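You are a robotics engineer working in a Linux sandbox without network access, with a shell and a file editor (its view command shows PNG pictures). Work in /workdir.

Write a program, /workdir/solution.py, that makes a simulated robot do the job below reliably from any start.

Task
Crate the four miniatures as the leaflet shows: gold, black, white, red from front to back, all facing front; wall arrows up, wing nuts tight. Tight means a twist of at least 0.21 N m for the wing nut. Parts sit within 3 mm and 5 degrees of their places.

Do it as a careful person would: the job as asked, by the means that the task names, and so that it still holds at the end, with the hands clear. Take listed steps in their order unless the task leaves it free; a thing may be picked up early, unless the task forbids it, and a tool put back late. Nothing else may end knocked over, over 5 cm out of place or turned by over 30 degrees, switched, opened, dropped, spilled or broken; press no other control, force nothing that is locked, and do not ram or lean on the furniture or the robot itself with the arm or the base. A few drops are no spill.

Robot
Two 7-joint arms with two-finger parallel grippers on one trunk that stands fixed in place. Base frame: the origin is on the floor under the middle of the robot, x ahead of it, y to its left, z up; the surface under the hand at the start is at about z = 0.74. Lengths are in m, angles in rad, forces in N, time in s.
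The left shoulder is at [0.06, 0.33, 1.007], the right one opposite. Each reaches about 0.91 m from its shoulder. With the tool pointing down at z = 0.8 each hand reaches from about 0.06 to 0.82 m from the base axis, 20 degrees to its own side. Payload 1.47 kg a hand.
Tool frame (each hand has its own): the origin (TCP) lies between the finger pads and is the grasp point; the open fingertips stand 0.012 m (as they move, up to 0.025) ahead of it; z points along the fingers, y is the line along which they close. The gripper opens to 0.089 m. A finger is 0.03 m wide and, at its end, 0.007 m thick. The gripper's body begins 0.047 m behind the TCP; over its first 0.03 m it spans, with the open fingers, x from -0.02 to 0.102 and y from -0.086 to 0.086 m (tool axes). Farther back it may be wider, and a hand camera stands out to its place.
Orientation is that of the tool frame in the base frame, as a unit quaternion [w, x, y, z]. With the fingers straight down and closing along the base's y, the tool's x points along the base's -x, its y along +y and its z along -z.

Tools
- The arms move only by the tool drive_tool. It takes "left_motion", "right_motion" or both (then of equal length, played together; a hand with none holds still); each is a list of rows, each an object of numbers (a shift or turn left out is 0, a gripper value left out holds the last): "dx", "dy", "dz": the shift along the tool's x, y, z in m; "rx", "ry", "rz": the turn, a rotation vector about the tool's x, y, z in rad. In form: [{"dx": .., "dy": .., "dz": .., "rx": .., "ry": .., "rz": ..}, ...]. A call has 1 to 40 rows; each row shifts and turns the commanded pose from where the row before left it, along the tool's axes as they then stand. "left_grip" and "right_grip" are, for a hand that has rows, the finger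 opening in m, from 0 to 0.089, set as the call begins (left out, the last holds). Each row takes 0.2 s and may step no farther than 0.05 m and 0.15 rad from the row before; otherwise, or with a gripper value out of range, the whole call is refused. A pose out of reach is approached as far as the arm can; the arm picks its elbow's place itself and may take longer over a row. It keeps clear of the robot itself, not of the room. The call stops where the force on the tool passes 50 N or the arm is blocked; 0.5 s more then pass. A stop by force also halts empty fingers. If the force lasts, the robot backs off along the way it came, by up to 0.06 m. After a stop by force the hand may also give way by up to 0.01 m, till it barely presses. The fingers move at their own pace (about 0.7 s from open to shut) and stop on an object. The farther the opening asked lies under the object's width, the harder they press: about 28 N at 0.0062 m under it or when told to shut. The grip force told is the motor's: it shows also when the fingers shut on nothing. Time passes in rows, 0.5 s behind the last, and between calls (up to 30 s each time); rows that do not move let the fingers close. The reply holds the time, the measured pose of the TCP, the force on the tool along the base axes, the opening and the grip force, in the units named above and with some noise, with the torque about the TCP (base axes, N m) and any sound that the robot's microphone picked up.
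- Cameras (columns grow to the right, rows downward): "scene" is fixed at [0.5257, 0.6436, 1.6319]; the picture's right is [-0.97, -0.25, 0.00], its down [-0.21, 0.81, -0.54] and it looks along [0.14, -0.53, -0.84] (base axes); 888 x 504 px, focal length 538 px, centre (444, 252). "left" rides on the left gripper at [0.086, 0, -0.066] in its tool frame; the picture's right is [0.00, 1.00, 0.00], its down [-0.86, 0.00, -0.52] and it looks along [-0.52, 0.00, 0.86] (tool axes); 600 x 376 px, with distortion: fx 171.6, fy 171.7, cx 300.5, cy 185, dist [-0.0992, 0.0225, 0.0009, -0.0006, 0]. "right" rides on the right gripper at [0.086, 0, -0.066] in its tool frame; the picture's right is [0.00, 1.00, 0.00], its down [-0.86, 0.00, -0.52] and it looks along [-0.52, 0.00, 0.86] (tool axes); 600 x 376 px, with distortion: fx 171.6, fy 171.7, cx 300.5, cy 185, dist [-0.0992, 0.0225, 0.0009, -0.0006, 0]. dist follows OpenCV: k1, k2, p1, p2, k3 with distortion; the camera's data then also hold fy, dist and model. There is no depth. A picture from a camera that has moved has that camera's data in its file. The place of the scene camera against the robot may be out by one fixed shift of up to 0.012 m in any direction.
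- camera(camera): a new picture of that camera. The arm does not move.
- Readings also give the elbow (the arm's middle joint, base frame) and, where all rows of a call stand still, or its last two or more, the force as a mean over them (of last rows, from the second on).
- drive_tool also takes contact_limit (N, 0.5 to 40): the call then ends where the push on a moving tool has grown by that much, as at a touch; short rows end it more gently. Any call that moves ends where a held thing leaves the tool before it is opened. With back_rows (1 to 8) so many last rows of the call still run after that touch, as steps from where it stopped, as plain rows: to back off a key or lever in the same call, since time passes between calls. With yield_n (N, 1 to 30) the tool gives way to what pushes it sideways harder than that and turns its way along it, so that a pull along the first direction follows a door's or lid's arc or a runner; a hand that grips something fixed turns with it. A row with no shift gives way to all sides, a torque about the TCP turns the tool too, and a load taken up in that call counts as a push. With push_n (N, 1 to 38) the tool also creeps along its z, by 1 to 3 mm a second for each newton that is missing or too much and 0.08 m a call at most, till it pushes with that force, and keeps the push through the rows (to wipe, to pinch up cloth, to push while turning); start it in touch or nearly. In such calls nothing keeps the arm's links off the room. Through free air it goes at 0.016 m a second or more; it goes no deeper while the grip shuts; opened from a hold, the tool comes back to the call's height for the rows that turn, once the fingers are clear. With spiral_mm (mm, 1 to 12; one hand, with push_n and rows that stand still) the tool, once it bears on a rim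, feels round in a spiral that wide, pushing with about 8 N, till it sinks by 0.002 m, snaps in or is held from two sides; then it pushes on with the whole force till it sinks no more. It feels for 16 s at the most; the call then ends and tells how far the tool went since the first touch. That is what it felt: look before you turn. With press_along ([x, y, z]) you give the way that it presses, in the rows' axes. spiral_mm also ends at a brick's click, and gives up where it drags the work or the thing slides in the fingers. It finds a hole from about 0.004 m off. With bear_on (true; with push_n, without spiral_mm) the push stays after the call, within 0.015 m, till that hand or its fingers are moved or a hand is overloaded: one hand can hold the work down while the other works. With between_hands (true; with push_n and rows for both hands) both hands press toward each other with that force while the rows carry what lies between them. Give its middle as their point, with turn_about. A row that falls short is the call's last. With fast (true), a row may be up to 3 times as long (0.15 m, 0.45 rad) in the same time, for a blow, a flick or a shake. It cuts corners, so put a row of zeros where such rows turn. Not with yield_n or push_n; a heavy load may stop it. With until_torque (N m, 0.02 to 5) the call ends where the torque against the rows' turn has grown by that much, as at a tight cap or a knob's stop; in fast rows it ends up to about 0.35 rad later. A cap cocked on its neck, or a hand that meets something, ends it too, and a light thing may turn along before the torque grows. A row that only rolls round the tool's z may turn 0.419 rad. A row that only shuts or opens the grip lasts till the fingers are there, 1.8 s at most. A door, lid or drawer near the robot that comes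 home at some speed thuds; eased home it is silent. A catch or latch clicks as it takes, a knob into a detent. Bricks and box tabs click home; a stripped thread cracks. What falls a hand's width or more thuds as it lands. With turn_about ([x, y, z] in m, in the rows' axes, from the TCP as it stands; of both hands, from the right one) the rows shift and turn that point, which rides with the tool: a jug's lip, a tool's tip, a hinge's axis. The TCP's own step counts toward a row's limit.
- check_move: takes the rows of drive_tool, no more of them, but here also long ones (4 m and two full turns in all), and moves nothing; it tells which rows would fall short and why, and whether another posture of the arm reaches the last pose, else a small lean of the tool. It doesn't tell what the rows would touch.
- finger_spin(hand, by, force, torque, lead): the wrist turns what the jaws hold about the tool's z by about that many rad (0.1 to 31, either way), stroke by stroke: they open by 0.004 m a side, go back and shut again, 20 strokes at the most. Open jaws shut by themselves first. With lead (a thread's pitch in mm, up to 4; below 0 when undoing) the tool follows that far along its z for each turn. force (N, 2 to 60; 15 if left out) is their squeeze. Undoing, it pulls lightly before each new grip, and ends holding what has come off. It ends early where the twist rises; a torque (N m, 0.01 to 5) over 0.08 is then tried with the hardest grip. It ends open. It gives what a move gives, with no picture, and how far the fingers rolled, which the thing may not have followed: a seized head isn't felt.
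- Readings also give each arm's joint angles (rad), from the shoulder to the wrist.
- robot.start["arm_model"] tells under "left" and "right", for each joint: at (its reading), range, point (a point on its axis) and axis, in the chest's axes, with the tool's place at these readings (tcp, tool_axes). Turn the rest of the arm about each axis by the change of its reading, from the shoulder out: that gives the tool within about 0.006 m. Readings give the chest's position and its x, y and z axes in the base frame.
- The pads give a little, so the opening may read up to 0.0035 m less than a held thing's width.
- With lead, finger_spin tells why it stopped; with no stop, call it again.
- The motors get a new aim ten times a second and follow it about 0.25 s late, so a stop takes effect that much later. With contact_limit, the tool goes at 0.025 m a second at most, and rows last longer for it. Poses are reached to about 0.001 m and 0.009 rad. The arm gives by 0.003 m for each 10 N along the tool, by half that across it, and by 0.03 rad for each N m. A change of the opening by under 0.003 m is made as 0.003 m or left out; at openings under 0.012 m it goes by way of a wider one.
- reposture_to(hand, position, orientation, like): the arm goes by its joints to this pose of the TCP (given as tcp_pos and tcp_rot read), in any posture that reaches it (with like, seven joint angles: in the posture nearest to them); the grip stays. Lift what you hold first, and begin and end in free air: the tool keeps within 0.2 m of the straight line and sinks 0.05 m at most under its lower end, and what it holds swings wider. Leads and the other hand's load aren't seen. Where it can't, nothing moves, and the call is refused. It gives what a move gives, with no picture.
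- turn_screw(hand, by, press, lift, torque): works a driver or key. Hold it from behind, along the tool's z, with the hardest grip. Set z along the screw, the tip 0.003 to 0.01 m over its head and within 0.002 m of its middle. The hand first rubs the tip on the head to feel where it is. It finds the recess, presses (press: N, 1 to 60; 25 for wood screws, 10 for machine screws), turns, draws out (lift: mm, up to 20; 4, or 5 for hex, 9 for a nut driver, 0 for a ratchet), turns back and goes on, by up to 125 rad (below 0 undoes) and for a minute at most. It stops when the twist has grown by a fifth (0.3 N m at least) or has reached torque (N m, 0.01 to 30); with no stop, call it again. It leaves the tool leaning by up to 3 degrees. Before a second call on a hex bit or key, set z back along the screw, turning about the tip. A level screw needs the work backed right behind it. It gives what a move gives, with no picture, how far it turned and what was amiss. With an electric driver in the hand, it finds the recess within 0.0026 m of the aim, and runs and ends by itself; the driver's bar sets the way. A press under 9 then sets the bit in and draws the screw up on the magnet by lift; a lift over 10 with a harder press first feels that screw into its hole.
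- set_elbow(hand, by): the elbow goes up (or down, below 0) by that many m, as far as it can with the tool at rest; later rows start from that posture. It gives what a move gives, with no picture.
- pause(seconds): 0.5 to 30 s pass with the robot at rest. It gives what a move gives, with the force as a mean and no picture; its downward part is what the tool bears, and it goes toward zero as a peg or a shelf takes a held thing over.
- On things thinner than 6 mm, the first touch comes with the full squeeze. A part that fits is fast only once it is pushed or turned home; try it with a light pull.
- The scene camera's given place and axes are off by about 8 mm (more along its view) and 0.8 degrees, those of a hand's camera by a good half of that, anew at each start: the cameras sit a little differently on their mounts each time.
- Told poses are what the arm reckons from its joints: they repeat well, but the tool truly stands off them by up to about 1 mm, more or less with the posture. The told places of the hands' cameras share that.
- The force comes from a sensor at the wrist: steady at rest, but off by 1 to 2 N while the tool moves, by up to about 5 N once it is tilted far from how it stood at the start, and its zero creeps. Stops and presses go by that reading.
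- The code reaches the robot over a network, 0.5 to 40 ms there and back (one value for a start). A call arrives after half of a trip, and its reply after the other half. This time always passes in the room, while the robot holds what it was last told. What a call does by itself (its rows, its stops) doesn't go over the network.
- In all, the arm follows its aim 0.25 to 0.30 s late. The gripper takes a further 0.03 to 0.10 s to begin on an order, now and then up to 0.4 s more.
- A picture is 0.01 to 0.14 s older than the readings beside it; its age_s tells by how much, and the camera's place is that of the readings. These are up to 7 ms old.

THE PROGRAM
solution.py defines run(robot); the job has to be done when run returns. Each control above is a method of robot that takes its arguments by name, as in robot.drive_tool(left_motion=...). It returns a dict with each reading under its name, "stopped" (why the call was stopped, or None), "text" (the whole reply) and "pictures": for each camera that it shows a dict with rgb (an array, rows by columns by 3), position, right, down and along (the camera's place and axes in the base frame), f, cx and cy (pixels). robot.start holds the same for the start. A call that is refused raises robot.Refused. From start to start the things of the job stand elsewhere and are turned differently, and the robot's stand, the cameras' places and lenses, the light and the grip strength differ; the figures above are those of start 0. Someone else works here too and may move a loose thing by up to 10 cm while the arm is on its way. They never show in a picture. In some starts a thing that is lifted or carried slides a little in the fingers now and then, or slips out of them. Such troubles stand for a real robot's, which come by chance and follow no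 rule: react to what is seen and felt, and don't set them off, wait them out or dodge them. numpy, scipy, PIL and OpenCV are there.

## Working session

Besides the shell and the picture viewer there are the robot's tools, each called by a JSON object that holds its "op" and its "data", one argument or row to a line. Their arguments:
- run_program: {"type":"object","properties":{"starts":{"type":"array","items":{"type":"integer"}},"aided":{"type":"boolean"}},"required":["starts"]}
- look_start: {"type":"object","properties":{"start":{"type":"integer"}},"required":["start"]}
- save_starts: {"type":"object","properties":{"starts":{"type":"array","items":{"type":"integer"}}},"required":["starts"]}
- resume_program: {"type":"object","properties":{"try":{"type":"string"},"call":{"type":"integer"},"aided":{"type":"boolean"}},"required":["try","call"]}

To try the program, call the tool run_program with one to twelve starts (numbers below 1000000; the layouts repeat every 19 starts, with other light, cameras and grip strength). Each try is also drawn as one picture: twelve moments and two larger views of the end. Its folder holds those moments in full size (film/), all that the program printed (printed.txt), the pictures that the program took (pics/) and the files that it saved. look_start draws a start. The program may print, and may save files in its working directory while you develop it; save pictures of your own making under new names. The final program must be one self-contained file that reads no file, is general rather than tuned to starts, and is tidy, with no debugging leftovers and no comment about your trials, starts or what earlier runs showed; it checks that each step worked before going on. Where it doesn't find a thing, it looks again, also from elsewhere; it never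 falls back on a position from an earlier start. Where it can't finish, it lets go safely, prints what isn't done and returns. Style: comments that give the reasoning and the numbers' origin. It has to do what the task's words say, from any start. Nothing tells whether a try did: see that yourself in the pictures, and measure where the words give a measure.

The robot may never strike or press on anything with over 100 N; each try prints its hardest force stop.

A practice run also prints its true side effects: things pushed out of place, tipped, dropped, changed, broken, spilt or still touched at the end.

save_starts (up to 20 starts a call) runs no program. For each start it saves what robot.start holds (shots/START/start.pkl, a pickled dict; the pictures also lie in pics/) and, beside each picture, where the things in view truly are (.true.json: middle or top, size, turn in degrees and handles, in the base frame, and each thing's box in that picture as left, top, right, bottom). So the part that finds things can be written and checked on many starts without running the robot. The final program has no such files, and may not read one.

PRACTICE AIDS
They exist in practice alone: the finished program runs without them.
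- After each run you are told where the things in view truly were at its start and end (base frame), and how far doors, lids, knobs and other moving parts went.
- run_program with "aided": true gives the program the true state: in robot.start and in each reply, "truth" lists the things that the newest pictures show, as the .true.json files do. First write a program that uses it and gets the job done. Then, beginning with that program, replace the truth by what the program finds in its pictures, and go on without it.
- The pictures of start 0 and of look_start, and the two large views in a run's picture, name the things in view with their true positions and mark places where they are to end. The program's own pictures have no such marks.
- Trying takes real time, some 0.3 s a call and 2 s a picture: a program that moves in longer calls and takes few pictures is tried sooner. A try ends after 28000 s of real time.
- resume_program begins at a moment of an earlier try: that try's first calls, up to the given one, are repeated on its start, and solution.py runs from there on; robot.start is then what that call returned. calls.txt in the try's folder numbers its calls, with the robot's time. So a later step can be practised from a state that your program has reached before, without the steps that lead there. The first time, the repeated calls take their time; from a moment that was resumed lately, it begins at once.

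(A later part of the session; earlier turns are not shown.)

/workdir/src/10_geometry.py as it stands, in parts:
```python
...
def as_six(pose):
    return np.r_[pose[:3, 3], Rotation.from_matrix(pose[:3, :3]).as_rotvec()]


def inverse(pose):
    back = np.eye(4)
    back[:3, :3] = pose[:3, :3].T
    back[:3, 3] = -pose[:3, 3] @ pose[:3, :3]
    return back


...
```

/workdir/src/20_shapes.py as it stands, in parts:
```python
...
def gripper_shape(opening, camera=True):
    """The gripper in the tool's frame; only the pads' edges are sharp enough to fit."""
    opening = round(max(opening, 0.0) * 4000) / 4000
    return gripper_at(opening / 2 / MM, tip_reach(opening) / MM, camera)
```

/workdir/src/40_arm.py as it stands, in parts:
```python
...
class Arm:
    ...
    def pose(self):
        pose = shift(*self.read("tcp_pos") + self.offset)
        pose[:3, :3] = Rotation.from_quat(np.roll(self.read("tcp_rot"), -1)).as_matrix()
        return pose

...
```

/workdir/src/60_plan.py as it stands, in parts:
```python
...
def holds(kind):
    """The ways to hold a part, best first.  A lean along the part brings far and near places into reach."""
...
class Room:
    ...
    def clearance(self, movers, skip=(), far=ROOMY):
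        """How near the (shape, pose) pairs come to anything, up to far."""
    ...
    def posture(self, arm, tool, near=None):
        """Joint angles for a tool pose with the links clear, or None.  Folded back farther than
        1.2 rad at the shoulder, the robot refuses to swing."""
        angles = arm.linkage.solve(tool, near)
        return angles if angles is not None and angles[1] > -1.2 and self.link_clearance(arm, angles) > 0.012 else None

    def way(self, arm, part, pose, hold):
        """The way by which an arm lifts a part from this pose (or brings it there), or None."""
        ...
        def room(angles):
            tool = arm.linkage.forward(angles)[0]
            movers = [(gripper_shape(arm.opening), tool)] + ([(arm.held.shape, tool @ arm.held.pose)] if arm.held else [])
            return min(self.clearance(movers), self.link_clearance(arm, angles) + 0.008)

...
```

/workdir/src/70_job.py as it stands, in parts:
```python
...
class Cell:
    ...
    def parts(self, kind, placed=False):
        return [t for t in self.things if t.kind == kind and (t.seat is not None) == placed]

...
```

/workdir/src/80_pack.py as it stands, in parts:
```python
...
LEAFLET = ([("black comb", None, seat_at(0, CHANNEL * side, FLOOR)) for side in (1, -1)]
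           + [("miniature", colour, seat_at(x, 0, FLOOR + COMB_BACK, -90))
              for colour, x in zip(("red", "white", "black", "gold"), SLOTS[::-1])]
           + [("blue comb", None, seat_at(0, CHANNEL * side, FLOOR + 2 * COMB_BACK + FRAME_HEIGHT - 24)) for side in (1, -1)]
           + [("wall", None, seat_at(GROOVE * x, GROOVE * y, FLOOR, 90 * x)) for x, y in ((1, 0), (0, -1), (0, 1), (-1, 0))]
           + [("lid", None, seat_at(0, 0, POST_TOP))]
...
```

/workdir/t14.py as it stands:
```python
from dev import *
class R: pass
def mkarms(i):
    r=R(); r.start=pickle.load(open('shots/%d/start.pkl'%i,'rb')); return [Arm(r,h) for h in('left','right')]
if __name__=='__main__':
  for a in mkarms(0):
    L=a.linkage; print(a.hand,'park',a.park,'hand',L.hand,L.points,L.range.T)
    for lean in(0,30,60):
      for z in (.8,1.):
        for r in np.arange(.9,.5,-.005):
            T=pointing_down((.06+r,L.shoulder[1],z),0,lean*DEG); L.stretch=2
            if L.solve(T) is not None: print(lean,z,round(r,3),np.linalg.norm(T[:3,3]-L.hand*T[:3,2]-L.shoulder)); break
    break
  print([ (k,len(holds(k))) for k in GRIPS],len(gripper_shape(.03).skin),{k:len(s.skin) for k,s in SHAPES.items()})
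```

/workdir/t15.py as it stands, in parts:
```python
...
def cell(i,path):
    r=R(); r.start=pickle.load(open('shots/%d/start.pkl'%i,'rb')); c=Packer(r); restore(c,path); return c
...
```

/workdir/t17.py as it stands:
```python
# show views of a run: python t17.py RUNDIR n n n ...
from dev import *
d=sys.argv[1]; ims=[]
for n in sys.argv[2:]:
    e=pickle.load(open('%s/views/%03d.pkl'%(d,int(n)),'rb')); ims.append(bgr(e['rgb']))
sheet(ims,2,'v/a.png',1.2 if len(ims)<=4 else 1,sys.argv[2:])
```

View /workdir/v/a.png

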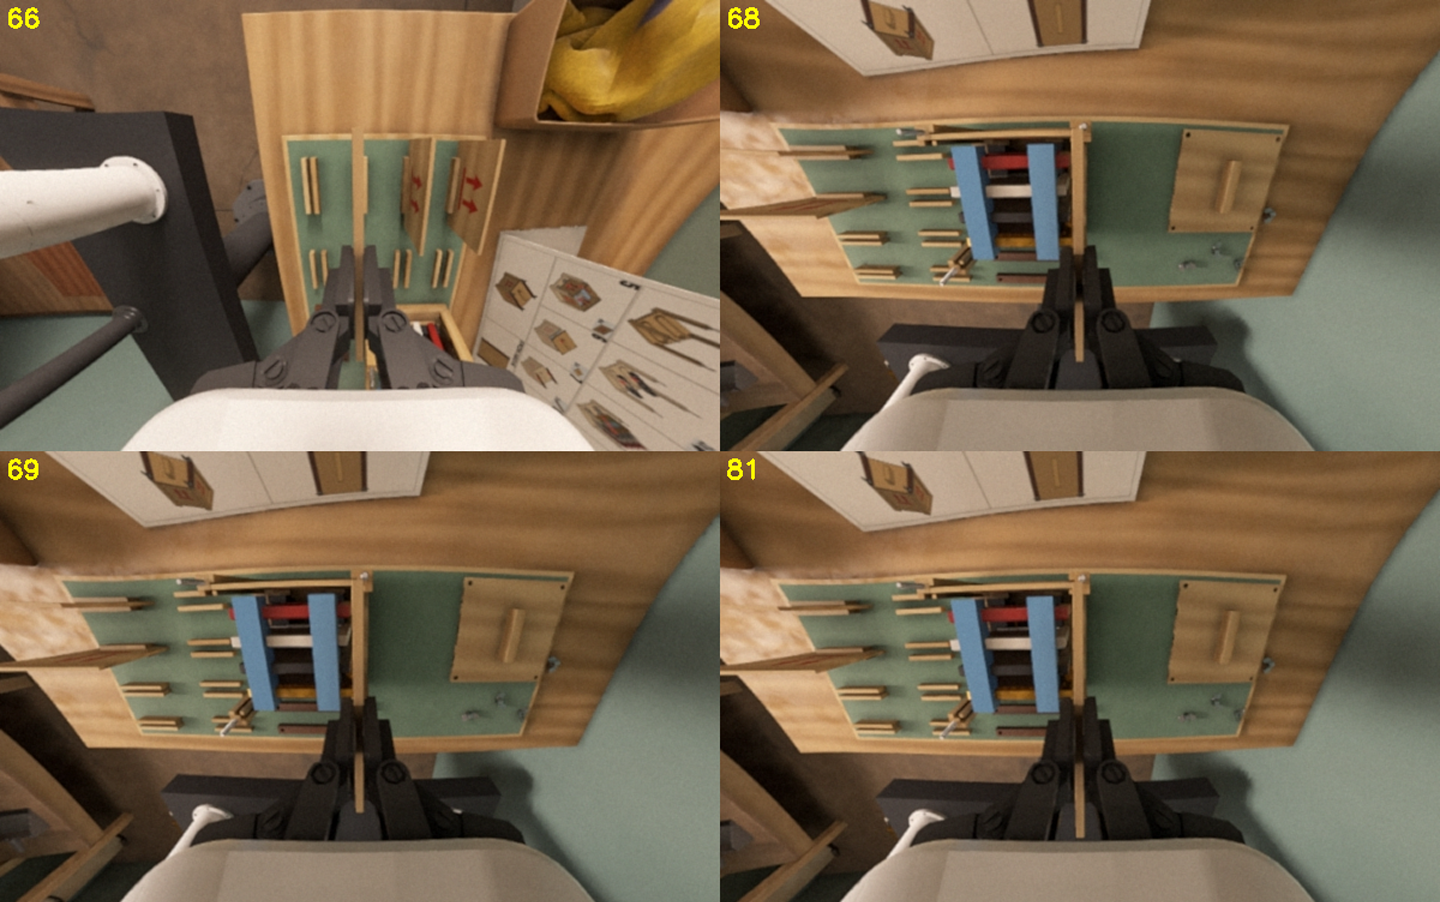

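```bash
cd /workdir
cat > t18.py <<'E'
from t15 import *
c=cell(8,'runs/014_start8/step12.pkl')
for p in c.parts('batten'):
    print(p.pose[:3,3]*1e3, as_six(inverse(c.board.pose)@p.pose)*1e3)
    for h in holds('batten')[:6]:
      for a in c.arms:
        tool=p.pose@h.pose
        cl=[(t.kind,round(1e3*c.room.clearance([(gripper_shape(.023),tool)],[x for x in c.things+c.room.fixtures if x is not t],.01),1)) for t in c.things+c.room.fixtures if t is not p]
        print(a.hand,h.cost,c.room.posture(a,tool) is not None,[x for x in cl if x[1]<5], c.room.way(a,p,p.pose,h) is not None)
for kind,_,seat in LEAFLET[13:15]:
    for h in holds('batten')[:2]:
      for a in c.arms:
        g=c.crate.pose@seat; tool=g@h.pose
        cl=[(t.kind,round(1e3*c.room.clearance([(gripper_shape(.023),tool)],[x for x in c.things+c.room.fixtures if x is not t],.01),1)) for t in c.things+c.room.fixtures if t is not p]
        print('goal',a.hand,h.cost,c.room.posture(a,tool) is not None,[x for x in cl if x[1]<5], c.room.way(a,p,g,h) is not None)
print([(t.kind,np.round(as_six(t.seat)*1e3,1)) for t in c.things if t.seat is not None and t.kind in('lid','wall')])
E
python t18.py
```

```text
[348.9   35.47 747.11] [ -78.2    -0.11   -0.86   -5.86   -3.26 1572.13]
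left 0.0 True [('board', np.float64(0.9)), ('wall', np.float64(3.2)), ('lid', np.float64(-3.5))] False
right 0.0 True [('board', np.float64(0.9)), ('wall', np.float64(3.2)), ('lid', np.float64(-3.5))] False
left 0.0 True [('board', np.float64(0.9)), ('wall', np.float64(3.2)), ('lid', np.float64(-3.5))] False
right 0.0 True [('board', np.float64(0.9)), ('wall', np.float64(3.2)), ('lid', np.float64(-3.5))] False
left 0.225 True [('board', np.float64(0.9)), ('wall', np.float64(3.3)), ('lid', np.float64(-3.5))] False
right 0.225 True [('board', np.float64(0.9)), ('wall', np.float64(3.3)), ('lid', np.float64(-3.5))] False
left 0.225 True [('board', np.float64(0.9)), ('wall', np.float64(3.2)), ('lid', np.float64(-3.4))] False
right 0.225 True [('board', np.float64(0.9)), ('wall', np.float64(3.2)), ('lid', np.float64(-3.4))] False
left 0.275 True [('board', np.float64(0.9)), ('wall', np.float64(3.2)), ('lid', np.float64(-3.4))] False
right 0.275 True [('board', np.float64(0.9)), ('wall', np.float64(3.2)), ('lid', np.float64(-3.4))] False
left 0.275 True [('board', np.float64(0.9)), ('wall', np.float64(3.3)), ('lid', np.float64(-3.5))] False
right 0.275 True [('board', np.float64(0.9)), ('wall', np.float64(3.3)), ('lid', np.float64(-3.5))] False
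[275.31 224.78 747.36] [-151.87  189.16   -0.3    -2.28   -1.16 1593.15]
left 0.0 True [('board', np.float64(-1.9))] False
right 0.0 True [('board', np.float64(-1.9))] False
left 0.0 True [('board', np.float64(-1.9))] False
right 0.0 True [('board', np.float64(-1.9))] False
left 0.225 True [('board', np.float64(-2.0))] False
right 0.225 True [('board', np.float64(-2.0))] False
left 0.225 False [('board', np.float64(-1.9))] False
right 0.225 True [('board', np.float64(-1.9))] False
left 0.275 False [('board', np.float64(-1.9))] False
right 0.275 True [('board', np.float64(-1.9))] False
left 0.275 True [('board', np.float64(-2.0))] False
right 0.275 True [('board', np.float64(-2.0))] False
goal left 0.0 True [('lid', np.float64(1.0))] True
goal right 0.0 True [('lid', np.float64(1.0))] True
goal left 0.0 True [('lid', np.float64(1.0))] True
goal right 0.0 True [('lid', np.float64(1.0))] True
goal left 0.0 True [('lid', np.float64(-0.2))] False
goal right 0.0 True [('lid', np.float64(-0.2))] False
goal left 0.0 True [('lid', np.float64(-0.2))] False
goal right 0.0 True [('lid', np.float64(-0.2))] False
[('wall', array([   76.8,    -0.2,    22.4,    -4.4,    -6. , -1570.2])), ('wall', array([    0.7,   -76.8,    22.3,    -5.9,    -0.6, -3139.1])), ('wall', array([   -0.1,    76.4,    21.7,     2.9,     3.9, -3141.3])), ('wall', array([  -77. ,     0.5,    22.4,    -4.9,     2.8, -1569.8])), ('lid', array([   0.5,    1.3,  135.4,   -5.3,   14.6, 3139.8]))]
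```

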